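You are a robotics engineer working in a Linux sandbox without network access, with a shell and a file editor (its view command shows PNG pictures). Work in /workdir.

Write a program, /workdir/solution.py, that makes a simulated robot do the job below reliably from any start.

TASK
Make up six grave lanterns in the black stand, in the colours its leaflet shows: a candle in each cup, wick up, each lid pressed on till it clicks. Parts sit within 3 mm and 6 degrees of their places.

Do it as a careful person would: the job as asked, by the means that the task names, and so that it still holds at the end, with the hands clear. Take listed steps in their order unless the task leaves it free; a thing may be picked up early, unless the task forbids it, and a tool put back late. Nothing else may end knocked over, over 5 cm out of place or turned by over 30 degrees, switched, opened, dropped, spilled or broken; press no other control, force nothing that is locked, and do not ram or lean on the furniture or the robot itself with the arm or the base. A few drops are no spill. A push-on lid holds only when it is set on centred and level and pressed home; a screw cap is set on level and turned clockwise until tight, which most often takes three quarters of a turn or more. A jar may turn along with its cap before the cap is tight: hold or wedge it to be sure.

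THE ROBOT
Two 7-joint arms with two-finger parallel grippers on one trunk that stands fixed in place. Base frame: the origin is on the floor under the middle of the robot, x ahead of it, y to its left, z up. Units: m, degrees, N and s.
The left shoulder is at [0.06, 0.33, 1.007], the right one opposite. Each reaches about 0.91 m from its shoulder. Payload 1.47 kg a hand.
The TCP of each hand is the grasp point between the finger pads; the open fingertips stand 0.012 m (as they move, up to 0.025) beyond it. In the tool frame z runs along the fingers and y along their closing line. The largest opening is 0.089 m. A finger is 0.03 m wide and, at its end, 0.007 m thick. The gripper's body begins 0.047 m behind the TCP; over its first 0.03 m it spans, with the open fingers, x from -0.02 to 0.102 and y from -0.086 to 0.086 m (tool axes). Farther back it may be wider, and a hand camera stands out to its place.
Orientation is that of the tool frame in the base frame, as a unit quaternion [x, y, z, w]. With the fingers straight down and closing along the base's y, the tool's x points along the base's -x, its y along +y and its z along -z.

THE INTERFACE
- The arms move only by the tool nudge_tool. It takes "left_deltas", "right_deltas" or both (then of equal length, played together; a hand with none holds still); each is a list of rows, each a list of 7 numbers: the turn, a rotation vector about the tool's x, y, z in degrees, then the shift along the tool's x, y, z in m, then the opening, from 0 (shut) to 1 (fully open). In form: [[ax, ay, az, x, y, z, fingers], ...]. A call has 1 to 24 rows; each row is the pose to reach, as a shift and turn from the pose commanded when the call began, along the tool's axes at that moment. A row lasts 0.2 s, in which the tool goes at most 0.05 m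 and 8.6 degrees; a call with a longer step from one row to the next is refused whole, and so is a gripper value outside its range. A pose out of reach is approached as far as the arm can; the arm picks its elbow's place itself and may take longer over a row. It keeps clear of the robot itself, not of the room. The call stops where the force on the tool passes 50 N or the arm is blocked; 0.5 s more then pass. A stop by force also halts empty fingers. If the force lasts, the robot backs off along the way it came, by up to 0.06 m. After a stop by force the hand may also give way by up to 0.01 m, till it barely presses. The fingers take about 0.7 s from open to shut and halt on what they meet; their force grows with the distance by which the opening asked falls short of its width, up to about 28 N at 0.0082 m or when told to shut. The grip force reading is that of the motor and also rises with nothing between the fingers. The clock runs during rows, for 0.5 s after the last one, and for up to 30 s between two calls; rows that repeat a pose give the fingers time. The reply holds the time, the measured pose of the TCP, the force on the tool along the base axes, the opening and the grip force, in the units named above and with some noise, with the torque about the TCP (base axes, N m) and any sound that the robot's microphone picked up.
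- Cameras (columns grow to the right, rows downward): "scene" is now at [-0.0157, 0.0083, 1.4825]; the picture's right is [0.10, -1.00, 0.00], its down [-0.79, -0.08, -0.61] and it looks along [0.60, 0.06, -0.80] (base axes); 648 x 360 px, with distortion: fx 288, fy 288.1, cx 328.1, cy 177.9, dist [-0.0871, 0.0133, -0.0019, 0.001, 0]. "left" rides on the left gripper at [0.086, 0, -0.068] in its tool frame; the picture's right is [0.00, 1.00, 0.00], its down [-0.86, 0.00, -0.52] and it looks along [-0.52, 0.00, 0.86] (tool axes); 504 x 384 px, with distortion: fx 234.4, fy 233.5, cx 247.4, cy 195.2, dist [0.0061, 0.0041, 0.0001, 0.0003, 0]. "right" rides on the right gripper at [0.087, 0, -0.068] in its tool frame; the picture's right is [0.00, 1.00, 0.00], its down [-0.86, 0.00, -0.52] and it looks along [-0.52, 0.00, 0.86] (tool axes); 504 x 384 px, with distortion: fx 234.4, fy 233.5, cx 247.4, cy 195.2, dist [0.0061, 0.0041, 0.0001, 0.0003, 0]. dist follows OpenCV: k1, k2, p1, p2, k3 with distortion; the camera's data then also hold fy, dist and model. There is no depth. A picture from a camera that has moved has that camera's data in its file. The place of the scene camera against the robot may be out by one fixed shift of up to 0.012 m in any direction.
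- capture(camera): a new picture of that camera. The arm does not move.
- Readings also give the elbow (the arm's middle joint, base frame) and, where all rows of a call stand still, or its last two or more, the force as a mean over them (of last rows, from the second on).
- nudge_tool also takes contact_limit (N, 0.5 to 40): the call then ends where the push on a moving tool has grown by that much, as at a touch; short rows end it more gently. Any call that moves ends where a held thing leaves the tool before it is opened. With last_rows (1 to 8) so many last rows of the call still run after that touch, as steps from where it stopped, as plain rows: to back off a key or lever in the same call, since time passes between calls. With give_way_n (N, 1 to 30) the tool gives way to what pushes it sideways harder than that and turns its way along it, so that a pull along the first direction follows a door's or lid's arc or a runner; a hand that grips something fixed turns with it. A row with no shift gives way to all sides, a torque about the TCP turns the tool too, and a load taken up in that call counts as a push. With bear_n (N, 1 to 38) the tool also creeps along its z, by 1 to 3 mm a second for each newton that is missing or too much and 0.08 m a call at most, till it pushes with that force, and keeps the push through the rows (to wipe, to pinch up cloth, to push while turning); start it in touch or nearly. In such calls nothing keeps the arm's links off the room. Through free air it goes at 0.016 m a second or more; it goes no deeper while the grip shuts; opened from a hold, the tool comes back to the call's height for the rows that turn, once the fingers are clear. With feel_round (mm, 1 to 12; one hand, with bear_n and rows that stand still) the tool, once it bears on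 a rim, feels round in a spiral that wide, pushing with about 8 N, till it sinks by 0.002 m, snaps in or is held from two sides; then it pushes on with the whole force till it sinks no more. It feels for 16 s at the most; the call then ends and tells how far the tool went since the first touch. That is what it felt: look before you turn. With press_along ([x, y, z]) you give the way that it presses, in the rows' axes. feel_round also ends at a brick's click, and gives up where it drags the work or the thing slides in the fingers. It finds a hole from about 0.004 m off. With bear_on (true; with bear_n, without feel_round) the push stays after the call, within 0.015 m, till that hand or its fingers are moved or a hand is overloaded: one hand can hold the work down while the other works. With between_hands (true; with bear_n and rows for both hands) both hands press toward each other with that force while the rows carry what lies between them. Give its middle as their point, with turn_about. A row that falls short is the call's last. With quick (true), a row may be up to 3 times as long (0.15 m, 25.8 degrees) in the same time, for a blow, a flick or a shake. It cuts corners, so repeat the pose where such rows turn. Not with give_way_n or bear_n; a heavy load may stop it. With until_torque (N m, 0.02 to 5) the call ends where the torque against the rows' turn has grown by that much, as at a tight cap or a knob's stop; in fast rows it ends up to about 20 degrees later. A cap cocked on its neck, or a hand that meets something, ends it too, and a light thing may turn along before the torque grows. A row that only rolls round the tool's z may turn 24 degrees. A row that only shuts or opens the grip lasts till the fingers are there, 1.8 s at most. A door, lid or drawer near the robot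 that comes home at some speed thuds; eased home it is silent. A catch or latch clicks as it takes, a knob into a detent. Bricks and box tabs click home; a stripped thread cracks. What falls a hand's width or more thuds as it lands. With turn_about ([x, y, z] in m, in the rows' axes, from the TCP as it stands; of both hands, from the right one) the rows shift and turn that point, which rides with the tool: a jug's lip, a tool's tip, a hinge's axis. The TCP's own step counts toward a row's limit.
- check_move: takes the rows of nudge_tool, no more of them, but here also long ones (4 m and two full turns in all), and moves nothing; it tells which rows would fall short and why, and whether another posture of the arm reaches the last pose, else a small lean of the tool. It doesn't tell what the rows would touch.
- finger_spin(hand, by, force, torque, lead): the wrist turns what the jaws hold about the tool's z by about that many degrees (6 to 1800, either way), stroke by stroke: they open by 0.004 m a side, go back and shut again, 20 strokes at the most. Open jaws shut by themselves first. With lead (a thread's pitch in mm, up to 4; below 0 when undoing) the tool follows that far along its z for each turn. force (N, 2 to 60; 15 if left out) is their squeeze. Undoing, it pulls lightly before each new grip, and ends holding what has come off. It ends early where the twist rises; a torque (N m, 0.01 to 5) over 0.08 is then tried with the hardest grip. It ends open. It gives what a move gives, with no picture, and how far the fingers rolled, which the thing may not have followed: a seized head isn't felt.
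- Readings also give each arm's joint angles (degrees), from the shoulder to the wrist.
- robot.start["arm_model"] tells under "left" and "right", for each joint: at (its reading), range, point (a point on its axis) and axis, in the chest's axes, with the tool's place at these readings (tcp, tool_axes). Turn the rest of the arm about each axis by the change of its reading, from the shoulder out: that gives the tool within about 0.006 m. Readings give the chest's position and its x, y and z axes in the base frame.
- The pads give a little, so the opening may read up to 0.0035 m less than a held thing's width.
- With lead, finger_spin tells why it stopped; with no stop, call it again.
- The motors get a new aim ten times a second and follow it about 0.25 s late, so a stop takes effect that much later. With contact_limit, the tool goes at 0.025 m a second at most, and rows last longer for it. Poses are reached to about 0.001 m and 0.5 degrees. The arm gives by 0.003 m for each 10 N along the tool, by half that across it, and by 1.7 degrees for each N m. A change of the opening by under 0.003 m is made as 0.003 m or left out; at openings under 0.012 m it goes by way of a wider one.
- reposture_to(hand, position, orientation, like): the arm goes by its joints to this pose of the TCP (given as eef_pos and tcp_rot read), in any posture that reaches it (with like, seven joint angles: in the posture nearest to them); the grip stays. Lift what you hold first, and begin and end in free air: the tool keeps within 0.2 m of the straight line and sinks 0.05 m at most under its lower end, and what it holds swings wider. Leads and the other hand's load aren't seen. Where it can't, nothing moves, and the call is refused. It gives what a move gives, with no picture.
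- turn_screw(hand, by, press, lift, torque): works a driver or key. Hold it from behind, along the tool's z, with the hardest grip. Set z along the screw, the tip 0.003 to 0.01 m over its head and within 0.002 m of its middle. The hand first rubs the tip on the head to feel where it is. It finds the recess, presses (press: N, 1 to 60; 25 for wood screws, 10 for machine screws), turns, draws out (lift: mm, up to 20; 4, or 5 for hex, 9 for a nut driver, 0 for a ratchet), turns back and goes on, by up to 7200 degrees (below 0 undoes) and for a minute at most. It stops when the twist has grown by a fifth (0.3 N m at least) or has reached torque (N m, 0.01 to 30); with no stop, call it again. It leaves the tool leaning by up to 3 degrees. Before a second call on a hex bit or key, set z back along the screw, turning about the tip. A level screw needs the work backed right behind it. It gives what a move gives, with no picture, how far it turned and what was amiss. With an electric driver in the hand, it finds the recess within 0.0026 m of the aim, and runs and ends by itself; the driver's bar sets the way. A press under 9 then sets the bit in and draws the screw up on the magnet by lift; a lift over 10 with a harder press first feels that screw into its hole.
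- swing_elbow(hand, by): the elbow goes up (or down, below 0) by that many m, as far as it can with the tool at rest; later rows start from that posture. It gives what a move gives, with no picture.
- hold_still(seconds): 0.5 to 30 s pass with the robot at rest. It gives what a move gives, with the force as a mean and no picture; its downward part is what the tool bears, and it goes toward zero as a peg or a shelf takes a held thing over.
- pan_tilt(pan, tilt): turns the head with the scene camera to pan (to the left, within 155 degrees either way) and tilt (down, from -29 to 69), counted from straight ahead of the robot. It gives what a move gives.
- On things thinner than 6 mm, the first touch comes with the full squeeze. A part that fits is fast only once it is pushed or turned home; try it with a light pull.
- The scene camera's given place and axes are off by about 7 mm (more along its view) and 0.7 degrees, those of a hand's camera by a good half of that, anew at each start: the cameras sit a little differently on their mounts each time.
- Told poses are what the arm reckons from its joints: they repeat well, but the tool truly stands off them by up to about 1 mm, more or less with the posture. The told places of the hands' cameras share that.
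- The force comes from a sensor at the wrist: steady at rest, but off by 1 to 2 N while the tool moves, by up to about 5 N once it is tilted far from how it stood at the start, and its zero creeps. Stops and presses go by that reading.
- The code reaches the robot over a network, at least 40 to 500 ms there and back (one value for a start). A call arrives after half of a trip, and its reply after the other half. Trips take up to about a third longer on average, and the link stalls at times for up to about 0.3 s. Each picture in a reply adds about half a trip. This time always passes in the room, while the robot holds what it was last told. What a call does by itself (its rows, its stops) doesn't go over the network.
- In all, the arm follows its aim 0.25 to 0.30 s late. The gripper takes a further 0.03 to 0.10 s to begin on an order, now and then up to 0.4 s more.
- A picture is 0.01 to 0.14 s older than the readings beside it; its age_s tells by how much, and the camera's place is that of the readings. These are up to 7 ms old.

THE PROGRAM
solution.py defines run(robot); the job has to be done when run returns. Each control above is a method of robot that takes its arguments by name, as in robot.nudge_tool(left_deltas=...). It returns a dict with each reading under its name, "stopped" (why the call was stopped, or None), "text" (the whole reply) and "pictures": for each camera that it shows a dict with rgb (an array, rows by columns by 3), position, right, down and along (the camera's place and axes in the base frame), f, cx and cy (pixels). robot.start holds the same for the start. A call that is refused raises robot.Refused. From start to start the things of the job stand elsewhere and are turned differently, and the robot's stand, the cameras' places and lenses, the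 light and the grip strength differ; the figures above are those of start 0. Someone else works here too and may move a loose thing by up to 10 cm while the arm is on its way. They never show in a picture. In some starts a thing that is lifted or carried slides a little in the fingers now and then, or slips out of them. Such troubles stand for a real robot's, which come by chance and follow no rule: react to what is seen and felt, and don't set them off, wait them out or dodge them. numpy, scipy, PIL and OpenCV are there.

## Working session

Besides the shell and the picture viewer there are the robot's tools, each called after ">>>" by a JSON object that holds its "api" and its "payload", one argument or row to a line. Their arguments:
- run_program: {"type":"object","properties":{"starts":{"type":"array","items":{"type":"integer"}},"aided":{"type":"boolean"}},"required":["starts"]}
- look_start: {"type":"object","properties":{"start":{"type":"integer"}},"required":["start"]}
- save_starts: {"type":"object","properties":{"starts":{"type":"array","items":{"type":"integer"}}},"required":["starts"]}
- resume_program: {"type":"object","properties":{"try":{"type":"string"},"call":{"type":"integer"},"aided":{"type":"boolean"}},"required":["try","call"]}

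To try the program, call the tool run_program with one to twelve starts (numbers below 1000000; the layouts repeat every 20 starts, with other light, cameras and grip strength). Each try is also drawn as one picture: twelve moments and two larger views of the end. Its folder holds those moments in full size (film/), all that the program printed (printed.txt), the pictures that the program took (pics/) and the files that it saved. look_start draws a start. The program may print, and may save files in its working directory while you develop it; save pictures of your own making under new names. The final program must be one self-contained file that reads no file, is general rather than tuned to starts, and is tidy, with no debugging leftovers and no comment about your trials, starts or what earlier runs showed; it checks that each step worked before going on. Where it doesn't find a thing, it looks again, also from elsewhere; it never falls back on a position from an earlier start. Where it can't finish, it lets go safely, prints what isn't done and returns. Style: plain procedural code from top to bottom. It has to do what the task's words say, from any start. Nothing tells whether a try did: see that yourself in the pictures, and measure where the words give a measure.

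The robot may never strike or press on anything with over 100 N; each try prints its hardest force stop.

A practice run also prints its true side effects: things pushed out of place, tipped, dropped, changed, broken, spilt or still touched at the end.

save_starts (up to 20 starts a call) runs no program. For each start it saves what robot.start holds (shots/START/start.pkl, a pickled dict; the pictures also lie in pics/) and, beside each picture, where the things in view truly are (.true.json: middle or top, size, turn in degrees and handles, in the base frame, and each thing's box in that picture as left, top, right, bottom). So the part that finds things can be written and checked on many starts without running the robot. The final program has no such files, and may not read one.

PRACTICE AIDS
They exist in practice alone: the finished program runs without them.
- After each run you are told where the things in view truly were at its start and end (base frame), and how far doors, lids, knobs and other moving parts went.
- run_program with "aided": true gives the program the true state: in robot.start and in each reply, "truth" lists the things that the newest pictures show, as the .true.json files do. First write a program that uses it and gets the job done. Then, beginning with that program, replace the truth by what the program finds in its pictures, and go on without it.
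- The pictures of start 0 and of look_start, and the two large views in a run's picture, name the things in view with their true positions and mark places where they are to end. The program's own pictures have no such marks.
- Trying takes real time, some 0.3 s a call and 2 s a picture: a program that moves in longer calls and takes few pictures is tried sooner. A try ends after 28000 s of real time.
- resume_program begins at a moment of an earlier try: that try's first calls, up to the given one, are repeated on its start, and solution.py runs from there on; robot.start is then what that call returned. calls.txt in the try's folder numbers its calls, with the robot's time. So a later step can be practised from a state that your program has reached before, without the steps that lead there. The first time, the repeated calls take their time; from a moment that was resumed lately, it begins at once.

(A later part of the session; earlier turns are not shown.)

```bash
cd /workdir/dev; cat p35_parts.py p4_plan.py
```

```text
# ---------------------------------------------------------------- finding parts

def new_part(colour, foot, axis=UP):
    return {"colour": colour, "kind": KIND[colour], "foot": np.array(foot, float), "axis": np.array(axis, float)}


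def flipped(part):
    return dict(part, foot=part["foot"] + HEIGHT[part["kind"]] * part["axis"], axis=-part["axis"])


def tilting(axis):
    """The least turn that takes the vertical to an axis."""
    hinge = unit(np.cross(UP, axis) + [1e-9, 0, 0])
    return Rotation.from_rotvec(hinge * np.arccos(np.clip(axis[2], -1, 1))).as_matrix()


def surface(part, count=36):
    rings = np.vstack([radius * circle(count) + height * UP for radius, height in PROFILE[part["kind"]]])
    return part["foot"] + rings @ tilting(part["axis"]).T


def pixel_size(picture, point):
    return max((point - picture["eye"]) @ picture["axes"][2], 0.03) / picture["f"]


def outline(picture, points, count=56):
    """Evenly spaced points on the outline of a convex cloud, their pixels, and the directions out of it."""
    pixels = project(picture, points)
    hull = cv2.convexHull(pixels.astype(np.float32), returnPoints=False)[:, 0]
    hull = np.r_[hull, hull[0]]
    length = np.r_[0, np.cumsum(np.linalg.norm(np.diff(pixels[hull], axis=0), axis=1))]
    spots = np.linspace(0, length[-1], count, endpoint=False)
    points = np.stack([np.interp(spots, length, values) for values in points[hull].T], 1)
    pixels = project(picture, points)
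    normals = unit(np.roll(pixels, -1, 0) - np.roll(pixels, 1, 0) + 1e-9)[:, ::-1] * [1, -1]
    return points, pixels, normals * np.sign((normals * (pixels - pixels.mean(0))).sum())


def near_brim(picture, part):
    """The near side of a cup's mouth or a candle's top, which shows within its outline: points, pixels, directions."""
    top = part["foot"] + HEIGHT[part["kind"]] * part["axis"]
    rays = circle(40) @ tilting(part["axis"]).T
    points = top + BRIM.get(part["kind"], 0) * rays
    sight = unit(picture["eye"] - points)
    shown = ((sight * rays).sum(1) > 0.08) & (sight @ part["axis"] > 0.15) & (part["kind"] in BRIM)
    return points[shown], *across_line(picture, points[shown], np.cross(part["axis"], rays[shown]), rays[shown])


def trace_part(picture, part, reach, clear):
    """Look for a part's edges within reach of where they should be: points, directions, offsets, weights, seen."""
    rim = outline(picture, surface(part))
    points, pixels, normals = (np.vstack(pair) for pair in zip(rim, near_brim(picture, part)))
    reach = max(reach / pixel_size(picture, middle(part)), 2.0)
    offsets = np.arange(-np.ceil(reach) - 3, np.ceil(reach) + 3.1, 0.5)
    lines = pixels[:, None] + offsets[:, None] * normals[:, None]
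    colours, own = sample(picture["image"], lines), sample(picture[part["colour"]], lines)
    change = colours[:, 8:-4] - colours[:, 4:-8]
    contrast = np.linalg.norm(change - 0.6 * change.mean(-1, keepdims=True), axis=-1) / (colours.mean() + 60)
    inside, outside = own[:, :-12], own[:, 12:]
    alike = ramp(colours[:, 12:].mean(-1) / (colours[:, :-12].mean(-1) + 1), 0.7, 0.95) if part["colour"] == "white" else 1
    sure = inside * (1 - 0.8 * outside * alike)
    sure[len(rim[0]):] = outside[len(rim[0]):]
    free = ndimage.minimum_filter1d(sample(clear, lines), 7, axis=1)[:, 6:-6] > 0.99
    offsets = offsets[6:-6]
    scores = np.sqrt(contrast) * ndimage.maximum_filter1d(sure, 3, axis=1) * free
    found, strength = peak(scores * (1 - 0.2 * (offsets / (reach + 3)) ** 2), offsets)
    glossy_foot = ((points - part["foot"]) @ part["axis"] < 0.020) & (part["kind"] == "cup")
    return points, normals, found, ramp(strength - 0.2 * glossy_foot, 0.08, 0.2), free[:, len(offsets) // 2]


def unhidden(picture, part, others):
    """The mask of the pixels at which neither a finger nor a nearer part hides this one."""
    sight, nearer = picture["eye"] - middle(part), []
    for other in others:
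        way = middle(other) - middle(part)
        if 0.02 < np.hypot(*way[:2]) < 0.2 and way @ (sight * [1, 1, 0.5]) > 0:
            nearer.append(surface(other, 12))
    return picture["clear"] * (1 - shadow(picture, nearer, 1)) if nearer else picture["clear"]


def resting_freedom(part):
    """The ways in which a part on the table may be off: columns of shift and turn, one deviation each."""
    return np.diag([0.02, 0.02, 0.0005, 0, 0, 0] if abs(part["axis"][2]) > 0.99 else [0.02, 0.02, 0.0005, 0.03, 0.03, 0.5])


def held_freedom(part, place, axes):
    """The ways in which a held part may slide between the pads and swivel about them."""
    x, y, z = axes.T
    swivel = np.r_[np.cross(y, middle(part) - place - 0.01 * z), y]
    return np.array([[*0.002 * x, 0, 0, 0], [*0.0004 * y, 0, 0, 0], [*0.003 * z, 0, 0, 0], [*0.003 * UP, 0, 0, 0],
                     0.04 * swivel]).T


def fit_part(pictures, guess, freedom, reaches, others=()):
    """The part moved within its freedom till its outline lies on the edges in the pictures."""
    views = [(picture, unhidden(picture, guess, others)) for picture in pictures]
    part, values = dict(guess), np.zeros(freedom.shape[1])
    for reach in reaches:
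        normal, pull = np.eye(len(values)), -values
        for picture, clear in views:
            points, normals, found, weights, _ = trace_part(picture, part, reach, clear)
            slopes = project(picture, points[:, None] + 1e-4 * np.eye(3)) - project(picture, points)[:, None]
            slopes = np.einsum("nij,nj->ni", slopes, normals) / 1e-4
            rows = np.c_[slopes, np.cross(points - middle(part), slopes)] @ freedom
            size = pixel_size(picture, middle(part))
            weights = weights / (1 + (found / max(0.4 * reach / size, 0.8)) ** 2) / (1.5 ** 2 + (0.001 / size) ** 2)
            normal, pull = normal + rows.T * weights @ rows, pull + rows.T * weights @ found
        values = values + np.linalg.solve(normal, pull)
        move = freedom @ values
        part["axis"] = Rotation.from_rotvec(move[3:]).apply(guess["axis"])
        part["foot"] = middle(guess) + move[:3] - part["axis"] * HEIGHT[part["kind"]] / 2
    return part


def match(picture, part, clear):
    """How well a part's outline and colour agree with a picture, from 0 to 1, and the share of it in sight."""
    _, _, found, weights, seen = trace_part(picture, part, 0.005, clear)
    if not seen.any():
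        return 0.0, 0.0
    slack = 0.8 + 0.0008 / pixel_size(picture, middle(part))
    pixels = outline(picture, surface(part))[1]
    within = pixels + np.array([0.15, 0.3, 0.5])[:, None, None] * (pixels.mean(0) - pixels)
    own = sample(picture[part["colour"]], within) + 0.7 * (part["kind"] == "cup") * sample(picture["white"], within)
    coloured = np.average(own, weights=sample(clear, within) + 1e-6)
    return float((weights * ramp(np.abs(found), 2 * slack, slack))[seen].mean() * ramp(coloured, 0.2, 0.7)), seen.mean()


def agreement(pictures, part, others=(), least_seen=0.5):
    """The match of a part over the better half of the pictures that show it; in the rest it may be hidden."""
    matches = [match(picture, part, unhidden(picture, part, others)) for picture in pictures]
    scores = sorted((score for score, seen in matches if seen > least_seen), reverse=True)
    count = max((len(scores) + 1) // 2, min(len(pictures), 2), 1)
    return sum(scores[:count]) / count


def top_mark(picture, part):
    """How clearly the end that is taken for a part's top shows a wick or an open mouth: over 1 if it does."""
    top = part["foot"] + HEIGHT[part["kind"]] * part["axis"]
    if part["kind"] == "candle":
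        across = unit(np.cross(part["axis"], picture["eye"] - top) + 1e-6)
        wick = top + 0.001 * np.arange(1, 9)[:, None, None] * part["axis"] + 0.0005 * np.arange(-11, 12)[:, None] * across
        light = np.log(sample(picture["image"], project(picture, wick))[..., 0] + 6).reshape(2, 4, -1).mean(1)
        sides = np.array([light[:, :-12], light[:, 12:]]) - light[:, 6:-6]
        return max(sides.min(0).max(), (-sides).min(0).max()) / 0.08
    rays = circle(24) @ tilting(part["axis"]).T
    rays = rays[rays @ unit(picture["eye"] - top) < 0.1]
    radii = np.array([0.012, 0.015, 0.0195, 0.0205, 0.0215])[:, None, None]
    strength = np.ptp(sample(picture["image"], project(picture, top + radii * rays)), axis=-1) + 5
    return np.median(np.log(strength[2:].max(0) / strength[:2].mean(0))) / 0.12


def right_way_round(picture, part):
    """The part with its top at the end that has the wick, mouth or dome; a lying cup's mouth is its higher end."""
    if part["kind"] == "lid":
        other = fit_part([picture], flipped(part), resting_freedom(part), (0.008, 0.006, 0.004, 0.003))
        return other if agreement([picture], other) > agreement([picture], part) + 0.1 else part
    if part["kind"] == "cup" and abs(part["axis"][2]) < 0.7:
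        return part if part["axis"][2] > 0 else flipped(part)
    near = part if part["axis"] @ (picture["eye"] - middle(part)) > 0 else flipped(part)
    return near if top_mark(picture, near) > 1 else flipped(near)


def showing(pictures, point):
    return [picture for picture in pictures if sample(picture["clear"], project(picture, point + 0.02 * circle(6))).any()]


def blobs(picture, colour, table):
    """Places on the table over which the picture shows a patch of a part's colour and about its width."""
    kind = KIND[colour]
    mask = picture[colour] > 0.5
    if colour == "white":
        mask &= picture["light"] > cv2.dilate(picture["light"], np.ones((15, 15))) - 0.45
    mask = ndimage.binary_fill_holes(cv2.morphologyEx(mask.astype(np.uint8), cv2.MORPH_CLOSE, np.ones((3, 3))))
    depth = cv2.GaussianBlur(cv2.distanceTransform(mask.astype(np.uint8), cv2.DIST_L2, 5), (0, 0), 2)
    pixels = np.argwhere((depth == cv2.dilate(depth, np.ones((9, 9)))) & (depth > 2.5))[:, ::-1]
    places = at_height(picture, pixels, table + 0.5 * HEIGHT[kind]) if len(pixels) else []
    return [np.r_[place[:2], table] for (u, v), place in zip(pixels, places)
            if 0.45 < depth[v, u] * pixel_size(picture, place) / RADIUS[kind] < 1.5
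            and 0.2 < place[0] < 1.05 and abs(place[1]) < 0.8]


def poses_at(colour, place, fallen):
    """The ways in which a part may rest at a place on the table."""
    kind = KIND[colour]
    if not fallen:
        return [new_part(colour, place)]
    if kind == "lid":
        return [new_part(colour, place), flipped(new_part(colour, place))]
    return [new_part(colour, place)] + [new_part(colour, place + RADIUS[kind] * UP - axis * HEIGHT[kind] / 2, axis)
                                        for axis in circle(8)[:4]]


def apart(part, others, gap=0.03):
    return all(np.linalg.norm((middle(part) - middle(other))[:2]) > gap for other in others)


def on_table(job, part):
    """Whether a part's middle is over the table top and beside the stand."""
    cell = (middle(part)[:2] - MAP_CORNER) / MAP_CELL
    local = (middle(part) - job["stand"][:3]) @ turn("z", job["stand"][3])
    return (np.abs(local[:2]) > STAND_HALF).any() and ndimage.map_coordinates(job["top"], cell[:, None], order=0)[0]


def find_parts(job, pictures, colours, known=(), fallen=False):
    """Parts of these colours on the table, other than the known ones, the surest first."""
    tried, found = [], []
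    for colour in colours:
        for picture in pictures:
            for place in blobs(picture, colour, job["table"]):
                seed = new_part(colour, place)
                own = [part for part in found if part["colour"] == colour and part["score"] > 0.8]
                if not (apart(seed, [*known, *own], 0.02) and apart(seed, [t for t in tried if t["colour"] == colour], 0.008)):
                    continue
                tried.append(seed)
                views = sorted(showing(pictures, middle(seed)), key=lambda view: np.linalg.norm(view["eye"] - place))[:6]
                for guess in poses_at(colour, place, fallen):
                    part = fit_part(views, guess, resting_freedom(guess), (0.02, 0.014, 0.008), known)
                    if agreement(views, part, known) > 0.15:
                        part = flipped(part) if part["axis"][2] < 0 and part["kind"] == "cup" else part
                        part = fit_part(views, part, resting_freedom(part), (0.008, 0.005, 0.003), known)
                        found.append(dict(part, score=agreement(views, part, known)))
    parts = []
    for part in sorted(found, key=lambda part: -part["score"]):
        if part["score"] > 0.2 and on_table(job, part) and apart(part, [*known, *parts]):
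            parts.append(part)
    return parts


def find_stray(job, pictures, colour):
    """The best match for a part that has fallen onto the stand or against it, in any attitude."""
    known = resting_parts(job)
    steps = np.arange(-0.16, 0.16, 0.008)
    grid = job["stand"][:3] + block(steps, steps[5:-5], np.arange(0.016, 0.17, 0.008)) @ turn("z", job["stand"][3]).T
    grid = grid[room_at(job, grid) > -0.003]
    votes = np.ones(len(grid))
    for picture in pictures:
        alike = [surface(part, 12) for part in known if {part["colour"], colour} in ({colour}, {"yellow", "gold"})]
        mask = picture[colour] * (1 - 0.8 * shadow(picture, alike, 1)) * (colour != "white" or picture["light"] > -0.2)
        mask = np.where(picture["clear"] > 0, mask, 0.3).astype(np.float32)
        votes *= 0.1 + sample(cv2.GaussianBlur(mask, (0, 0), 9), project(picture, grid))
    free, found = np.diag([0.02, 0.02, 0.02, 0.5, 0.5, 0.5]), []
    axes = [unit(axis) for axis in block(*[[-1.0, 0.0, 1.0]] * 3) if axis.any()]
    for _ in range(3):
        centre = grid[votes.argmax()]
        votes[np.linalg.norm(grid - centre, axis=1) < 0.035] = 0
        for axis in axes if KIND[colour] == "lid" else axes[13:]:
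            part = new_part(colour, centre - axis * HEIGHT[KIND[colour]] / 2, axis)
            part = fit_part(pictures, part, free, (0.016, 0.014, 0.011, 0.008))
            part = fit_part(pictures, part, free, (0.007, 0.005, 0.003), known)
            part = flipped(part) if part["axis"][2] < 0 and part["kind"] != "lid" else part
            if all(np.linalg.norm(middle(part) - middle(other)) > 0.025 for other in known):
                found.append(dict(part, score=agreement(pictures, part, known, 0.35)))
    return max(found, key=lambda part: part["score"] + 0.1 * abs(part["axis"][2]), default=None)


# ---------------------------------------------------------------- mapping what else is on the table

def stand_blocks(job):
    corners = [block([-STAND_HALF[0], STAND_HALF[0]], [0, 2 * y], [0, z + RING_HEIGHT]) for _, y, z in SEATS[[1, 4]]]
    return [job["stand"][:3] + tier @ turn("z", job["stand"][3]).T for tier in corners]


def map_grid(job):
    cells = np.moveaxis(np.indices((*MAP_SHAPE[:2], 1)), 0, -1)[:, :, 0]
    return cells * MAP_CELL + [*MAP_CORNER, job["table"]]


def map_clutter(job, pictures):
    """Carve the space over the table: it is free wherever bare table, a part or the stand shows through it."""
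    grid = map_grid(job)
    free, sighted = np.zeros(MAP_SHAPE, bool), np.zeros(MAP_SHAPE[:2], int)
    known = [surface(part, 12) for part in job["loose"]] + stand_blocks(job)
    for picture in pictures:
        bare = cv2.morphologyEx((picture["table"] > 0.5).astype(np.float32), cv2.MORPH_OPEN, np.ones((5, 5)))
        sighted += sample(bare, project(picture, grid)) > 0.99
        bare = np.maximum(bare, shadow(picture, known, 3)) * picture["clear"]
        for level in range(MAP_SHAPE[2]):
            free[..., level] |= sample(bare, project(picture, grid + level * MAP_CELL * UP)) > 0.99
    hull = cv2.convexHull(np.argwhere(ndimage.binary_opening(sighted > 1, iterations=2))[:, ::-1].astype(np.int32))
    job["top"] = cv2.fillConvexPoly(np.zeros(MAP_SHAPE[:2], np.uint8), hull, 1)
    top = ndimage.binary_erosion(job["top"], iterations=2)
    taken = ndimage.binary_opening(top & ~free[..., 0], np.ones((2, 2)))
    free[..., :LEAST_LEVELS], free[..., MOST_LEVELS:] = False, True
    solid = np.logical_and.accumulate(~free, 2) & taken[..., None]
    job["clutter"] = ndimage.distance_transform_edt(~solid, sampling=MAP_CELL) - MAP_CELL / 2
    job["bare"] = ndimage.distance_transform_edt(top & ~taken, sampling=MAP_CELL)


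# ---------------------------------------------------------------- choosing grips and ways

SWINGS = np.arange(-130, 131, 10.0)
LEANS = np.arange(0, 51, 5.0)
LEAN_COST = {"cup": (LEANS / 40) ** 2, "candle": (LEANS / 40) ** 2, "lid": (LEANS / 16) ** 2}
PLAY_TAKE, PLAY_LEAVE = 0.014, 0.008
EASY_LEANS, RIGHTING_LEANS, ROCKING = (-25, 50), (-50, 68), 15
TOO_COSTLY = 6.0


def seat_place(job, seat):
    return job["stand"][:3] + turn("z", job["stand"][3]) @ SEATS[seat]


def grip_place(kind, foot, axes):
    """Where the TCP goes to hold an upright part; a leaning pad meets it nearer to its lower corner."""
    rise = axes[..., 2, 0]
    cross = -0.008 * np.clip(rise / 0.42, -1, 1)
    height = TIP_HEIGHT[kind] + 0.015 * np.abs(rise) + cross * rise
    return foot + height[..., None] * UP - cross[..., None] * axes[..., 0] - fingertip(WIDTH[kind]) * axes[..., 2]


def grip_width(part, axes=np.eye(3)):
    """The width of a part between the pads of a tool with these axes: its length if they close on its ends."""
    return np.where(np.abs(axes[..., 1] @ part["axis"]) > 0.7, HEIGHT[part["kind"]], WIDTH[part["kind"]])


def grasp_place(job, part, axes):
    """Where the TCP goes to take a part as it stands or lies."""
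    if upright(part):
        return grip_place(part["kind"], part["foot"], axes)
    kind, width = part["kind"], grip_width(part, axes)
    along = np.where(width == WIDTH[kind], WAIST[kind], HEIGHT[kind] / 2)
    place = part["foot"] + along[..., None] * part["axis"] - (fingertip(width)[..., None] - 0.011) * axes[..., 2]
    lowest = place[..., 2] + fingertip(width) * axes[..., 2, 2] - 0.015 * np.abs(axes[..., 2, 0])
    return place + np.maximum(job["table"] + 0.0025 - lowest, 0)[..., None] * UP


def grip_table(job, hand, kind, foot, play, lift, skip):
    """For each lean, the best heading for holding an upright part at foot, and its cost."""
    headings = bearing(hand, foot) + SWINGS
    axes = attitude(headings[None, :], LEANS[:, None])
    places = grip_place(kind, foot, axes)
    cost = (crowding(job, places, axes, WIDTH[kind] + play, skip) + (SWINGS / 110) ** 2
            + np.maximum(strain(hand, places, axes), strain(hand, places + lift * UP, axes)))
    return cost.min(1), headings[cost.argmin(1)]


def setbacks(part, hand, leans):
    """Cost of taking a part in much the way that has failed before."""
    return sum(3 * (hand == other) * np.exp(-((leans - lean) / 8) ** 2) for other, lean in part.get("failed", ()))


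def take_table(job, hand, part):
    cost, headings = grip_table(job, hand, part["kind"], part["foot"], PLAY_TAKE, 0.07, [part])
    return cost + setbacks(part, hand, LEANS), headings


def seat_table(job, hand, kind, seat):
    foot = seat_place(job, seat) + max(SEAT_HEIGHT[kind], MOUTH_HEIGHT[kind] - TIP_HEIGHT[kind] - 0.006) * UP
    lift = seat_place(job, seat)[2] + MOUTH_HEIGHT[kind] + 0.03 - foot[2]
    return grip_table(job, hand, kind, foot, PLAY_LEAVE, lift, job["stacks"][seat])


def join_tables(kind, hand, take, leave):
    cost = take[0] + leave[0] + LEAN_COST[kind]
    best = cost.argmin()
    return {"cost": cost[best], "hand": hand, "take": attitude(take[1][best], LEANS[best]),
            "leave": attitude(leave[1][best], LEANS[best])}


def find_way(job, hand, goal, goal_axes):
    """Poses that lead up, across and down to a goal, clear of things with the hand and what it holds."""
    start, start_axes = tool_pose(job, hand)
    ends = np.array([heading_lean(start_axes), heading_lean(goal_axes)])
    for end, place in zip(ends, (start, goal)):
        end[0] = (end[0] - bearing(hand, place) + 180) % 360 - 180 + bearing(hand, place)
    points = hand_points(max(job["reading"][hand + "_opening"], job["opening"][hand]))[0][::2]
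    if job["held"][hand]:
        points = np.vstack([points, surface(job["held"][hand], 8)])
    count = int(max(np.linalg.norm((goal - start)[:2]) / 0.02, np.abs(ends[1] - ends[0]).max() / 8, 2)) + 1
    share = np.linspace(0, 1, count)[:, None]
    angles = ends[0] + share * (ends[1] - ends[0])
    axes = attitude(angles[:, 0], angles[:, 1])
    line = start + share * (goal - start)
    inward = unit((shoulder(hand) - (start + goal) / 2) * [1, 1, 0])
    best = (np.inf, None)
    for bow in (0, 0.06, -0.06, 0.13, 0.2):
        for rise in np.arange(0, 0.25, 0.015):
            cost = 8 * rise + 5 * abs(bow)
            if cost >= best[0]:
                break
            places = line + bow * np.sin(np.pi * share) * inward
            places[:, 2] = np.maximum(line[:, 2], min(start[2], goal[2]) + rise)
            room = room_at(job, places[:, None] + points @ np.swapaxes(axes, 1, 2)).min(1)
            wanted = np.full(count, 0.025)
            wanted[[0, -1]] = 0.01
            cost += 30 * np.maximum(1 - room / wanted, 0).max() ** 2 + 0.5 * strain(hand, places, axes).max()
            if cost < best[0]:
                best = (cost, places)
    keep = np.unique(np.linspace(0, count - 1, 5).round().astype(int))
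    return [(best[1][i], axes[i]) for i in keep] + [(goal, goal_axes)]


def view_pose(job, hand, target, distance, swing=0, lean=25):
    """A comfortable pose, near the given swing and lean, from which the hand's camera looks at a target."""
    axes = attitude(bearing(hand, target) + SWINGS[None, :], LEANS[:, None])
    places = target - axes @ (CAMERA_MOUNT + distance * CAMERA_AIM)
    cost = (strain(hand, places, axes) + crowding(job, places - 0.015 * UP, axes, FULL_OPENING)
            + ((SWINGS[None, :] - swing) / 20) ** 2 + ((LEANS[:, None] - lean) / 20) ** 2)
    best = np.unravel_index(cost.argmin(), cost.shape)
    return places[best], axes[best]


def lean_in_grip(axis):
    """The lean at which the tool holds a part upright whose axis lies like this in the tool's axes."""
    return np.degrees(np.arctan2(axis[..., 0], -axis[..., 2]))


def eased(lean):
    """A milder lean for standing a part up, at which it rocks onto its foot when it is let go."""
    return lean - np.clip(lean - np.clip(lean, *EASY_LEANS), -ROCKING, ROCKING)


def choose_grip(job, part):
    """Cost, hand and tool axes for taking a part as it rests, if possible so that it can be stood upright."""
    options, leans = [], np.arange(-35, 56, 5.0)[:, None]
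    headings = np.degrees(np.arctan2(part["axis"][1], part["axis"][0])) + np.arange(0, 360, 10)
    axes = attitude(headings, leans)
    places, widths, lean = grasp_place(job, part, axes), grip_width(part, axes), lean_in_grip(part["axis"] @ axes)
    skew = (axes[..., 1] @ part["axis"]) ** 2
    by_sides = np.minimum(((eased(lean) - np.clip(lean, *EASY_LEANS)) / 9) ** 2, 4) * (np.abs(lean) < 168) + 60 * skew
    by_ends = 5 + 200 * (1 - skew) + 100 * (part["kind"] == "lid")
    costs = np.where(widths == WIDTH[part["kind"]], by_sides, by_ends) + (leans / 50) ** 2
    for width in np.unique(widths):
        costs += (widths == width) * crowding(job, places, axes, width + PLAY_TAKE, [part])
    for hand in HANDS:
        swings = (headings - bearing(hand, part["foot"]) + 180) % 360 - 180
        cost = (costs + setbacks(part, hand, leans) + (swings / 110) ** 4
                + np.maximum(strain(hand, places, axes), strain(hand, places + 0.08 * UP, axes)))
        options.append((cost.min(), hand, axes[np.unravel_index(cost.argmin(), cost.shape)]))
    return min(options, key=lambda option: option[0])


def press_pose(job, top, skip):
    """The hand and its pose for pressing on a point with the lowest edge of the shut fingers."""
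    options = []
    for hand in HANDS:
        axes = attitude(bearing(hand, top) + SWINGS[None, :], LEANS[:, None])
        places = top - fingertip(0) * axes[..., 2] + 0.014 * (LEANS[:, None, None] > 0) * axes[..., 0]
        cost = (strain(hand, places, axes) + crowding(job, places, axes, 0.0, skip) + LEAN_COST["lid"][:, None]
                + 0.1 * np.abs(axes - tool_pose(job, hand)[1]).sum((-1, -2)) + (SWINGS / 110) ** 2 + (hand not in job["out"]))
        best = np.unravel_index(cost.argmin(), cost.shape)
        options.append((cost[best], hand, places[best], axes[best]))
    return min(options, key=lambda option: option[0])[1:]


def resting_poses(job, hand):
    """The best few tool poses for leaving the held part on a free spot, a lying one with its top toward the arm."""
    held, spots = job["held"][hand], map_grid(job)[::3, ::3]
    room = np.minimum(job["bare"][::3, ::3], room_at(job, spots + 0.01 * UP))
    handy = np.array([0.54, job["stand"][1] + 0.1 * SIDE[hand], job["table"]])
    costs = (np.linalg.norm(spots - handy, axis=-1) / 0.25) ** 2 + (np.maximum(0.075 - room, 0) / 0.015) ** 2
    best = np.argsort(costs, axis=None)[:30]
    spots, costs = spots.reshape(-1, 3)[best], costs.ravel()[best]
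    lean = lean_in_grip(held["axis"]) if grip_width(held) == WIDTH[held["kind"]] else 0
    if RIGHTING_LEANS[0] < eased(lean) < RIGHTING_LEANS[1]:
        lean = eased(lean)
    else:
        lean = (lean + 35) % 90 - 35
    axes = attitude(bearing(hand, spots)[:, None] + SWINGS, lean)
    depth = -((surface(held) - middle(held)) @ axes[0, 0, 2]).min()
    places = spots[:, None] + depth * UP - axes @ middle(held)
    outward = (axes @ held["axis"] * unit(spots - shoulder(hand))[:, None] * [1, 1, 0]).sum(-1)
    costs = (costs[:, None] + crowding(job, places, axes, grip_width(held) + PLAY_LEAVE) + (SWINGS / 110) ** 2
             + np.maximum(strain(hand, places, axes), strain(hand, places + 0.07 * UP, axes)) + 2 * outward)
    poses = []
    for _ in range(4):
        spot, swing = np.unravel_index(costs.argmin(), costs.shape)
        poses.append((places[spot, swing], axes[spot, swing]))
        costs = costs + 2 * (np.abs(SWINGS - SWINGS[swing]) < 35) + (np.linalg.norm(spots - spots[spot], axis=1) < 0.06)[:, None]
    return poses


def choose_move(job, layer, seats):
    """Share the loose parts out among the seats; gives the easiest of these moves, or None."""
    colours = [LAYERS[seat][layer] for seat in seats]
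    parts = [part for part in job["loose"] if part["colour"] in colours and upright(part)]
    kind = KIND[colours[0]]
    takes = [{hand: take_table(job, hand, part) for hand in HANDS} for part in parts]
    leaves = [{hand: seat_table(job, hand, kind, seat) for hand in HANDS} for seat in seats]
    moves, costs = {}, np.full((len(seats), len(parts)), 1e4)
    for i, j in np.ndindex(costs.shape):
        if parts[j]["colour"] == colours[i]:
            options = [join_tables(kind, hand, takes[j][hand], leaves[i][hand]) for hand in HANDS]
            moves[i, j] = dict(min(options, key=lambda move: move["cost"]), seat=seats[i], part=parts[j])
            costs[i, j] = min(moves[i, j]["cost"], 2 * TOO_COSTLY)
    shared = [moves[pair] for pair in zip(*linear_sum_assignment(costs)) if pair in moves]
    return min(shared, key=lambda move: move["cost"] + 0.5 * (move["hand"] not in job["out"]), default=None)
```

```bash
cd /workdir/dev; cat p5_round.py
```

```text
# ---------------------------------------------------------------- getting about and looking round

SURVEY_HEIGHT = 1.09
SURVEY_VIEWS = ((0.54, 0.14, 24), (0.42, 0.14, 12), (0.66, 0.14, 31), (0.68, 0.42, 33), (0.54, 0.42, 24), (0.42, 0.42, 12))
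SPREADS = (0.0, -0.07, 0.09)
REST_POSTURE = [-85, 35, 90, 110, -30, 60, 20]
SURE = 0.6


def reachable(job, hand, poses):
    place, axes = tool_pose(job, hand)
    rows = [[*map(float, step), 1.0] for step in steps_to(poses, place, axes)]
    try:
        return "fall short" not in job["robot"].check_move(**{hand + "_deltas": rows})["text"]
    except job["robot"].Refused:
        return False


def arrived(job, hand, place, axes):
    now, now_axes = tool_pose(job, hand)
    return np.linalg.norm(now - place) < 0.004 and np.abs(now_axes - axes).max() < 0.04


def rest_pose(hand):
    return np.array([0.48, 0.62 * SIDE[hand], SURVEY_HEIGHT]), attitude(35 * SIDE[hand], 15)


def unwind(job, hand):
    """Go to the resting place in the posture from which the arm reaches the whole table."""
    place, axes = rest_pose(hand)
    try:
        note(job, job["robot"].reposture_to(hand=hand, position=place.tolist(), like=REST_POSTURE,
                                            orientation=Rotation.from_matrix(axes).as_quat().tolist()))
    except job["robot"].Refused:
        follow(job, hand, [(place, axes)])


def park(job, hand):
    for _ in range(2):
        if follow(job, hand, find_way(job, hand, *rest_pose(hand))):
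            unwind(job, hand)
            break
    job["out"].discard(hand)


def rise(job, hand, height):
    place, axes = tool_pose(job, hand)
    return follow(job, hand, [(place + height * UP, axes)], step=0.02)


def travel(job, hand, place, axes, onward=()):
    """Go to a pose over the things on the table, provided that the poses onward from it are in reach as well."""
    if OTHER[hand] in job["out"]:
        park(job, OTHER[hand])
    way = find_way(job, hand, place, axes)
    if not reachable(job, hand, [*way, *onward]):
        park(job, hand)
        way = find_way(job, hand, place, axes)
        if not reachable(job, hand, [*way, *onward]):
            return False
    job["out"].add(hand)
    return follow(job, hand, way) and (arrived(job, hand, place, axes) or settle(job, hand, place, axes))


def views_of(job, hand, target, views):
    """Pictures of a place from each (distance, swing, lean) that the hand can get to."""
    if not job["held"][hand]:
        job["opening"][hand] = FULL_OPENING
    return [take_picture(job, hand) for view in views if travel(job, hand, *view_pose(job, hand, target, *view))]


def fly_over(job, spread=0.0):
    """Pictures of the whole table from high above; spread moves the views sideways."""
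    pictures = []
    for hand in list(job["out"]):
        park(job, hand)
    for hand in HANDS:
        job["opening"][hand] = FULL_OPENING
        for x, y, lean in SURVEY_VIEWS:
            place = np.array([x, (y + spread) * SIDE[hand], SURVEY_HEIGHT])
            follow(job, hand, [(place, attitude(0.5 * bearing(hand, place), lean))])
            pictures.append(take_picture(job, hand))
        follow(job, hand, [rest_pose(hand)])
    return pictures


def missing(job):
    """The colours of the parts that the job needs and whose place isn't known, one entry for each."""
    colours = [colour for layers in LAYERS for colour in layers]
    for part in resting_parts(job) + [part for part in job["held"].values() if part]:
        colours.remove(part["colour"])
    return colours


def review(job, pictures, fallen=True):
    """Strike off the loose parts that the pictures show to be gone, and look for all that are missing."""
    def stays(part):
        matches = [match(picture, part, unhidden(picture, part, known)) for picture in showing(pictures, middle(part))]
        scores = [score for score, seen in matches if seen > 0.6]
        return len(scores) < 2 or max(scores) > 0.5
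    known = resting_parts(job)
    job["loose"] = [part for part in job["loose"] if stays(part)]
    for part in find_parts(job, pictures, sorted(set(missing(job))), resting_parts(job), fallen):
        if part["score"] > SURE and part["colour"] in missing(job):
            job["loose"].append(dict(part, unsure=fallen))


def look_around(job, hand, place):
    target = np.r_[place[:2], job["table"]]
    review(job, views_of(job, hand, target, ((0.32, 0, 30), (0.32, -60, 5), (0.32, 60, 5))))


def survey(job):
    """Find the stand, the parts and the obstacles, and calibrate the hands' cameras; tells whether the stand was found."""
    for hand in HANDS:
        rise(job, hand, max(SURVEY_HEIGHT - tool_pose(job, hand)[0][2], 0))
        unwind(job, hand)
    for spread in SPREADS:
        pictures = fly_over(job, spread)
        job["stand"] = search_stand(job, pictures, np.arange(0.68, 0.82, 0.01))
        calibrate(job, pictures)
        job.update(table=job["stand"][2], loose=[], top=np.ones(MAP_SHAPE[:2]))
        review(job, pictures, fallen=False)
        map_clutter(job, pictures)
        close = [picture for hand in HANDS for picture in
                 views_of(job, hand, job["stand"][:3] + 0.04 * UP, ((0.22, 0, 30), (0.25, -60, 15), (0.25, 65, 15)))]
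        calibrate(job, close + pictures)
        if len(close) > 3 and min(ring_share(picture, job["stand"]) for picture in close) > 0.6:
            job.update(table=job["stand"][2], loose=[])
            review(job, pictures + close, fallen=False)
            if missing(job):
                pictures += fly_over(job, spread + 0.08)
                review(job, pictures + close)
            map_clutter(job, pictures + close)
            return True
    return False
```

```bash
cd /workdir/dev; cat p6_job.py
```

```text
# ---------------------------------------------------------------- taking and placing

CLOSE_REACHES = (0.008, 0.006, 0.004, 0.003, 0.002)
PROBES = 0.0018 * np.array([(0, 0, 0), (0, 0, 0), (1, 0, 0), (-1, 0, 0), (0, 1, 0), (0, -1, 0), (2, 0, 0), (-2, 0, 0)])


def without(parts, part):
    return [other for other in parts if other is not part]


def sight(job, picture, part, reaches=CLOSE_REACHES):
    """A resting part as a close picture shows it near where it is believed to be, or None."""
    others = without(resting_parts(job), part)
    seen = fit_part([picture], part, resting_freedom(part), reaches, others)
    score, share = match(picture, seen, unhidden(picture, seen, others))
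    return seen if score > 0.45 and share > 0.3 else None


def hold(job, hand, part):
    place, axes = tool_pose(job, hand)
    job["held"][hand] = shifted(part, -axes.T @ place, axes.T)


def holding(job, hand):
    part = job["held"][hand]
    return bool(part) and job["reading"][hand + "_opening"] > job["opening"][hand] + 0.002


def pick_up(job, hand, part, axes):
    """Take a loose part, looking at it from above and again before the fingers shut; tells whether it is held."""
    width, place = grip_width(part, axes), grasp_place(job, part, axes)
    lift = max(job["table"] + 0.115 - place[2], 0.065)
    job["opening"][hand] = width + PLAY_TAKE
    failure = [*part.get("failed", ()), (hand, heading_lean(axes)[1])]
    if not travel(job, hand, place + lift * UP, axes, [(place, axes)]):
        part["failed"] = failure
        return False
    picture = take_picture(job, hand)
    seen = sight(job, picture, part, (0.02, 0.014, *CLOSE_REACHES))
    if not seen:
        job["loose"] = without(job["loose"], part)
        look_around(job, hand, place)
        return False
    believed = dict(part)
    part.update(right_way_round(picture, seen) if part.get("unsure") else seen, unsure=False)
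    if np.linalg.norm(middle(part) - middle(believed)) > 0.008 or part["axis"] @ believed["axis"] < 0.988:
        return False
    place = grasp_place(job, part, axes)
    settle(job, hand, place + lift * UP, axes)
    if follow(job, hand, [(place, axes)], step=0.005, contact_limit=5) and settle(job, hand, place, axes):
        seen = sight(job, take_picture(job, hand), part)
        if part.get("astray") or (seen and np.linalg.norm(middle(seen) - middle(part)) < 0.004):
            if abs(set_fingers(job, hand, width - SQUEEZE[part["kind"]]) - width) < 0.0035:
                job["loose"] = without(job["loose"], part)
                hold(job, hand, dict(part, taken=(place, axes)))
                return rise(job, hand, 0.07) and holding(job, hand)
            set_fingers(job, hand, width + PLAY_TAKE)
    part["failed"] = failure
    rise(job, hand, place[2] + lift - tool_pose(job, hand)[0][2])
    return False


def look_past_load(job, hand):
    """A picture with the held part masked out, after seeing in it whether that part has slid in the fingers."""
    picture = take_picture(job, hand)
    part = shifted(job["held"][hand], *picture["tool"])
    freedom = held_freedom(part, *picture["tool"])
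    fits = [fit_part([picture], part, scale * freedom, (*wide, *CLOSE_REACHES)) for scale, wide in ((1, ()), (3, (0.016, 0.016, 0.012)))]
    scores = [match(picture, fit, picture["clear"])[0] for fit in fits]
    seen = fits[scores[1] > scores[0] + 0.1]
    if max(scores) > 0.45 and (np.linalg.norm(middle(seen) - middle(part)) > 0.002 or seen["axis"] @ part["axis"] < 0.9992):
        hold(job, hand, seen)
    picture["clear"] = picture["clear"] * (1 - shadow(picture, [surface(seen)], 3))
    return picture


def carrying_pose(job, hand, foot, axes):
    """The tool pose nearest to axes that holds the part upright with its foot at a place."""
    held = job["held"][hand]
    axes = tilting(axes @ held["axis"]).T @ axes
    return foot - axes @ held["foot"], axes


def let_go(job, hand):
    part, job["held"][hand] = job["held"][hand], None
    set_fingers(job, hand, grip_width(part) + PLAY_LEAVE)
    rise(job, hand, HEIGHT[part["kind"]] - TIP_HEIGHT[part["kind"]] + 0.03)


def lower_in(job, hand, base, axes):
    """Lower the held part into the ring or cup, or onto the cup, at base; tells whether it went all the way."""
    kind = job["held"][hand]["kind"]
    goal, axes = carrying_pose(job, hand, base + SEAT_HEIGHT[kind] * UP, axes)
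    over = goal + (MOUTH_HEIGHT[kind] - SEAT_HEIGHT[kind] + 0.005) * UP
    above = np.r_[over[:2], max(tool_pose(job, hand)[0][2], over[2])]
    if kind == "candle":
        tips = np.vstack([finger[0] for finger in finger_blocks(WIDTH[kind])]) @ axes[2]
        goal[2] = base[2] + HEIGHT["cup"] - tips.min() + 0.004
    if follow(job, hand, [(above, axes), (over, axes)], step=0.015) and settle(job, hand, over, axes):
        follow(job, hand, [(goal - 0.004 * UP, axes)], step=0.002, contact_limit=5)
        if tool_pose(job, hand)[0][2] < goal[2] + 0.003:
            return True
    follow(job, hand, [(above, axes)], step=0.01)
    return False


def seated(job, pictures, part, least=0.3):
    """Whether the pictures show a part in its place in the stand."""
    if part["kind"] == "candle":
        disc = part["foot"] + HEIGHT["candle"] * UP + 0.011 * circle(16)
        return np.mean([sample(picture["white"], project(picture, disc)) for picture in pictures]) > least
    others = resting_parts(job)
    seen = fit_part(pictures, part, np.diag([0.004, 0.004, 0.001, 0, 0, 0]), CLOSE_REACHES, others)
    return agreement(pictures, seen, others, 0.25) > least and np.linalg.norm(middle(seen) - middle(part)) < 0.005


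def locate_seat(job, pictures, seat):
    """Where the pictures show a seat's floor to be, by its ring or by what stands in it; None if they don't."""
    stack = job["stacks"][seat]
    if stack:
        mark, others = stack[2 if len(stack) == 3 else 0], resting_parts(job)
        seen = fit_part(pictures, mark, resting_freedom(mark), CLOSE_REACHES, others)
        return np.r_[seen["foot"][:2], seat_place(job, seat)[2]] if agreement(pictures, seen, others, 0.25) > 0.35 else None
    chosen, stand = np.repeat(np.arange(len(SEATS)) == seat, 28), job["stand"].copy()
    for reach in (12, 7, 4, 3):
        traces = [trace_rings(picture, stand, reach) for picture in pictures]
        stand[:2] += 0.01 * least_squares(lambda shift: np.concatenate([shift] + [
            soften(misfit(picture, ring_points(stand) + [*0.01 * shift, 0], trace)[chosen], reach / 4)
            for picture, trace in zip(pictures, traces)]), np.zeros(2)).x
    if max(ring_share(picture, stand, chosen) for picture in pictures) < 0.5:
        return None
    return seat_place(job, seat) + (stand - job["stand"])[:3]


def move_stand(job, stand):
    job["stand"] = stand
    for seat, stack in enumerate(job["stacks"]):
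        for part in stack:
            part["foot"] = seat_place(job, seat) + SEAT_HEIGHT[part["kind"]] * UP


def follow_stand(job, pictures):
    """Bring the stand's pose up to date with the pictures, even if it has been moved; tells whether they show it."""
    def misses(stand):
        return 1000 * soften(stand[:3] + SEATS[seats] @ turn("z", stand[3]).T - [found[k] for k in seats], 0.001).ravel()

    before = job["stand"]
    for search in (False, True):
        move_stand(job, search_stand(job, pictures, [job["table"]]) if search else before)
        for _ in range(2):
            found = [locate_seat(job, pictures, seat) for seat in range(len(SEATS))]
            seats = [seat for seat, place in enumerate(found) if place is not None]
            if len(seats) > 1:
                move_stand(job, least_squares(misses, job["stand"]).x)
        if len(seats) > 3:
            return True
    move_stand(job, before)
    return False


def inspect_stand(job):
    """Look at the stand from several sides, and note what is in its place, what is not, and what has fallen onto it."""
    hand = HANDS[int(job["stand"][1] < 0)]
    pictures = views_of(job, hand, job["stand"][:3] + 0.08 * UP, ((0.27, 0, 30), (0.27, -50, 15), (0.27, 50, 15)))
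    job["doubt"] = False
    if not (pictures and follow_stand(job, pictures)):
        return
    for seat, stack in enumerate(job["stacks"]):
        for layer, part in list(enumerate(stack))[2 * (len(stack) == 3):]:
            part["astray"] = not seated(job, pictures, part)
            if part["astray"] and not part.get("clicked"):
                del stack[layer:]
        for colour in LAYERS[seat][len(stack):]:
            part = new_part(colour, seat_place(job, seat) + SEAT_HEIGHT[KIND[colour]] * UP)
            if colour not in missing(job) or not seated(job, pictures, part, SURE):
                break
            stack.append(part)
    review(job, pictures)
    for colour in sorted(set(missing(job))):
        part = find_stray(job, pictures, colour)
        if part and part["score"] > 0.5:
            job["loose"].append(dict(part, unsure=True, astray=True))


def put_in(job, hand, seat, axes):
    """Carry the held part to a seat and leave it there; where it meets a rim, look again and try beside that."""
    colour, kind = job["held"][hand]["colour"], job["held"][hand]["kind"]
    place, axes = carrying_pose(job, hand, seat_place(job, seat) + (MOUTH_HEIGHT[kind] + 0.005) * UP, axes)
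    level = attitude(heading_lean(axes)[0], 0)
    short = place - 0.04 * level[:, 0] + 0.02 * UP
    for _ in range(20):
        short[2] += 0.005 * (room_at(job, surface(shifted(job["held"][hand], short, axes), 8)).min() < 0.018)
    for probe in PROBES:
        if not (holding(job, hand) and travel(job, hand, short, axes, [(place, axes)]) and holding(job, hand)):
            return False
        base = locate_seat(job, [look_past_load(job, hand)], seat)
        if base is None or np.linalg.norm(base - seat_place(job, seat)) > 0.005:
            job["doubt"] = True
            return False
        job["heard"] = ""
        if holding(job, hand) and lower_in(job, hand, base + level @ probe, axes):
            let_go(job, hand)
            part = dict(new_part(colour, base + SEAT_HEIGHT[kind] * UP), clicked=kind == "lid" and clicked(job))
            job["stacks"][seat].append(part)
            job["doubt"] = not seated(job, [take_picture(job, hand)], part)
            return True
    return False


def clicked(job):
    return "snap" in job["heard"] or "click" in job["heard"]


def press_lid(job, stack):
    """Press on the top of a lid with shut fingers, harder each time, till it clicks or has to be set on anew."""
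    lid = stack[-1]
    lid["tries"] = lid.get("tries", 0) + 1
    hand, place, axes = press_pose(job, lid["foot"] + HEIGHT["lid"] * UP, stack)
    job["opening"][hand] = 0.0
    if not travel(job, hand, place + 0.03 * UP, axes, [(place, axes)]):
        return
    set_fingers(job, hand, 0.0)
    job["heard"] = ""
    if settle(job, hand, place + 0.010 * UP, axes):
        touched = not follow(job, hand, [(place - 0.005 * UP, axes)], step=0.002, contact_limit=4)
        if touched and tool_pose(job, hand)[0][2] < place[2] + 0.004:
            for force in (15, 25, 38):
                if not clicked(job):
                    send(job, hand, np.zeros((8, 6)), bear_n=force, press_along=(-axes[2]).tolist())
    follow(job, hand, [(place + 0.04 * UP, axes)], step=0.015)
    lid["clicked"] = clicked(job)
    if not lid["clicked"] and lid["tries"] > 1:
        job["loose"].append(dict(stack.pop(), unsure=True, astray=True, tries=0))
    elif not lid["clicked"]:
        job["doubt"] = True


# ---------------------------------------------------------------- putting right what has gone astray

def set_down(job, hand):
    """Leave the held part on a free spot of the table, upright if the grip allows it; tells whether that worked."""
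    look_past_load(job, hand)
    for place, axes in [*resting_poses(job, hand), job["held"][hand]["taken"]]:
        if holding(job, hand) and travel(job, hand, place + 0.03 * UP, axes, [(place, axes)]):
            follow(job, hand, [(place - 0.01 * UP, axes)], step=0.003, contact_limit=4)
            part = shifted(job["held"][hand], place, axes)
            if part["axis"][2] > 0.9:
                part.update(foot=np.r_[part["foot"][:2], job["table"]], axis=UP)
            let_go(job, hand)
            job["loose"].append(dict(part, failed=(), astray=False, handy=True, unsure=True))
            return True
    return False


def recover(job, hand):
    """Put away what the hand holds, or look for it if it has slipped out."""
    if holding(job, hand):
        set_down(job, hand)
    if job["held"][hand] and not holding(job, hand):
        job["held"][hand], place = None, tool_pose(job, hand)[0]
        rise(job, hand, 0.05)
        look_around(job, hand, place)
        job["doubt"] = job["doubt"] or bool(missing(job))


def hand_over(job, giver):
    """Pass a part that is held by its foot to the other hand, which takes it by its top."""
    taker, meeting = OTHER[giver], np.array([0.45, 0.0, SURVEY_HEIGHT - 0.03])
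    kind = job["held"][giver]["kind"]
    ways = {hand: [(meeting + [0, 0.16 * SIDE[hand], 0], attitude(-90 * SIDE[hand], lean)) for lean in (10, 90)]
            for hand in HANDS}
    ways[taker].append((ways[taker][1][0], ways[taker][1][1] @ turn("z", 90 * SIDE[giver])))
    park(job, giver)
    job["opening"][taker] = WIDTH[kind] + 0.025
    job["out"].update(HANDS)
    if holding(job, giver) and follow(job, giver, [*ways[giver], (meeting, ways[giver][1][1])]):
        look_past_load(job, giver)
        part = shifted(job["held"][giver], *tool_pose(job, giver))
        axes = ways[taker][2][1]
        axes = axes @ tilting(-part["axis"] @ axes)
        place = part["foot"] + (TIP_HEIGHT[kind] + fingertip(WIDTH[kind])) * part["axis"]
        back = (place + 0.07 * part["axis"], axes)
        if reachable(job, taker, [*ways[taker], (place, axes)]):
            if follow(job, taker, [*ways[taker], back]) and follow(job, taker, [(place, axes)], step=0.004, contact_limit=5):
                hold(job, taker, part)
                taken = abs(set_fingers(job, taker, WIDTH[kind] - SQUEEZE[kind]) - WIDTH[kind]) < 0.0035
                empty = giver if taken else taker
                job["held"][empty] = None
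                set_fingers(job, empty, WIDTH[kind] + 0.025)
            follow(job, taker, [back], step=0.015)
            follow(job, taker, [*ways[taker][::-1], rest_pose(taker)])
    follow(job, giver, ways[giver][:1])
    for hand in HANDS:
        park(job, hand)


def make_handy(job, part):
    """Bring a fallen or awkward part nearer to standing upright on a free spot, or clear away one that hems it in."""
    part["tries"] = part.get("tries", 0) + 1
    near = [other for other in job["loose"] if not apart(other, [part], 0.085)]
    for part in sorted(near, key=lambda other: np.linalg.norm(middle(other) - middle(part))):
        cost, hand, axes = choose_grip(job, part)
        if cost < 2 * TOO_COSTLY:
            if pick_up(job, hand, part, axes) and job["held"][hand]["axis"][2] > 0.95:
                hand_over(job, hand)
            break
    for hand in HANDS:
        recover(job, hand)


# ---------------------------------------------------------------- the job

def next_move(job):
    """The next move of the first step of the leaflet for which there are open seats and parts, or None."""
    for layer, seats in STEPS:
        seats = [seat for seat in seats if len(job["stacks"][seat]) == layer]
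        move = choose_move(job, layer, seats) if seats else None
        if move:
            return move
    return None


def assemble(job):
    """Each time round, do the most pressing thing: look, put right, press, or place the next part."""
    searches, rescues, checked = 0, 0, False
    for _ in range(120):
        if any(job["held"].values()):
            return
        unpressed = [stack for stack in job["stacks"]
                     if len(stack) == 3 and not stack[2].get("clicked") and stack[2].get("tries", 0) < 3]
        astray = [part for part in job["loose"] if (part.get("astray") or not upright(part)) and part.get("tries", 0) < 8]
        searches = searches if missing(job) else 0
        if job["doubt"]:
            inspect_stand(job)
        elif missing(job) and searches < len(SPREADS):
            review(job, fly_over(job, SPREADS[searches]))
            searches += 1
        elif astray and rescues < 40:
            make_handy(job, min(astray, key=lambda part: part.get("tries", 0)))
            rescues += 1
        elif unpressed:
            press_lid(job, unpressed[0])
        elif move := next_move(job):
            hand, part, checked = move["hand"], move["part"], False
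            if move["cost"] > TOO_COSTLY and not part.get("handy") and part.get("tries", 0) < 3:
                make_handy(job, part)
            elif move["cost"] > 3 * TOO_COSTLY:
                return
            elif not (pick_up(job, hand, part, move["take"]) and put_in(job, hand, move["seat"], move["leave"])):
                recover(job, hand)
        elif checked:
            return
        else:
            job["doubt"] = checked = True


def report(job):
    undone = []
    for seat, stack in enumerate(job["stacks"]):
        name = f"lantern {seat % 3 + 1} of the {('upper', 'lower')[seat // 3]} tier"
        if len(stack) < 3:
            undone.append(f"{name} lacks its " + ", ".join([f"{PATTERN[seat]} cup", "candle", "lid"][len(stack):]))
        elif not stack[2].get("clicked"):
            undone.append(f"the lid of {name} has not clicked")
        elif stack[2].get("astray"):
            undone.append(f"{name} is not seen in its place")
    print("Not done: " + "; ".join(undone) + "." if undone else "All six lanterns are made up, and each lid clicked.")


def run(robot):
    job = {"robot": robot, "reading": robot.start, "heard": "", "out": set(), "doubt": False, "tint": {},
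           "opening": dict.fromkeys(HANDS, FULL_OPENING), "held": dict.fromkeys(HANDS),
           "mount": dict.fromkeys(HANDS, np.zeros(6)), "loose": [], "stacks": [[] for _ in SEATS]}
    if survey(job):
        assemble(job)
    for hand in list(job["out"]):
        park(job, hand)
    report(job)
```

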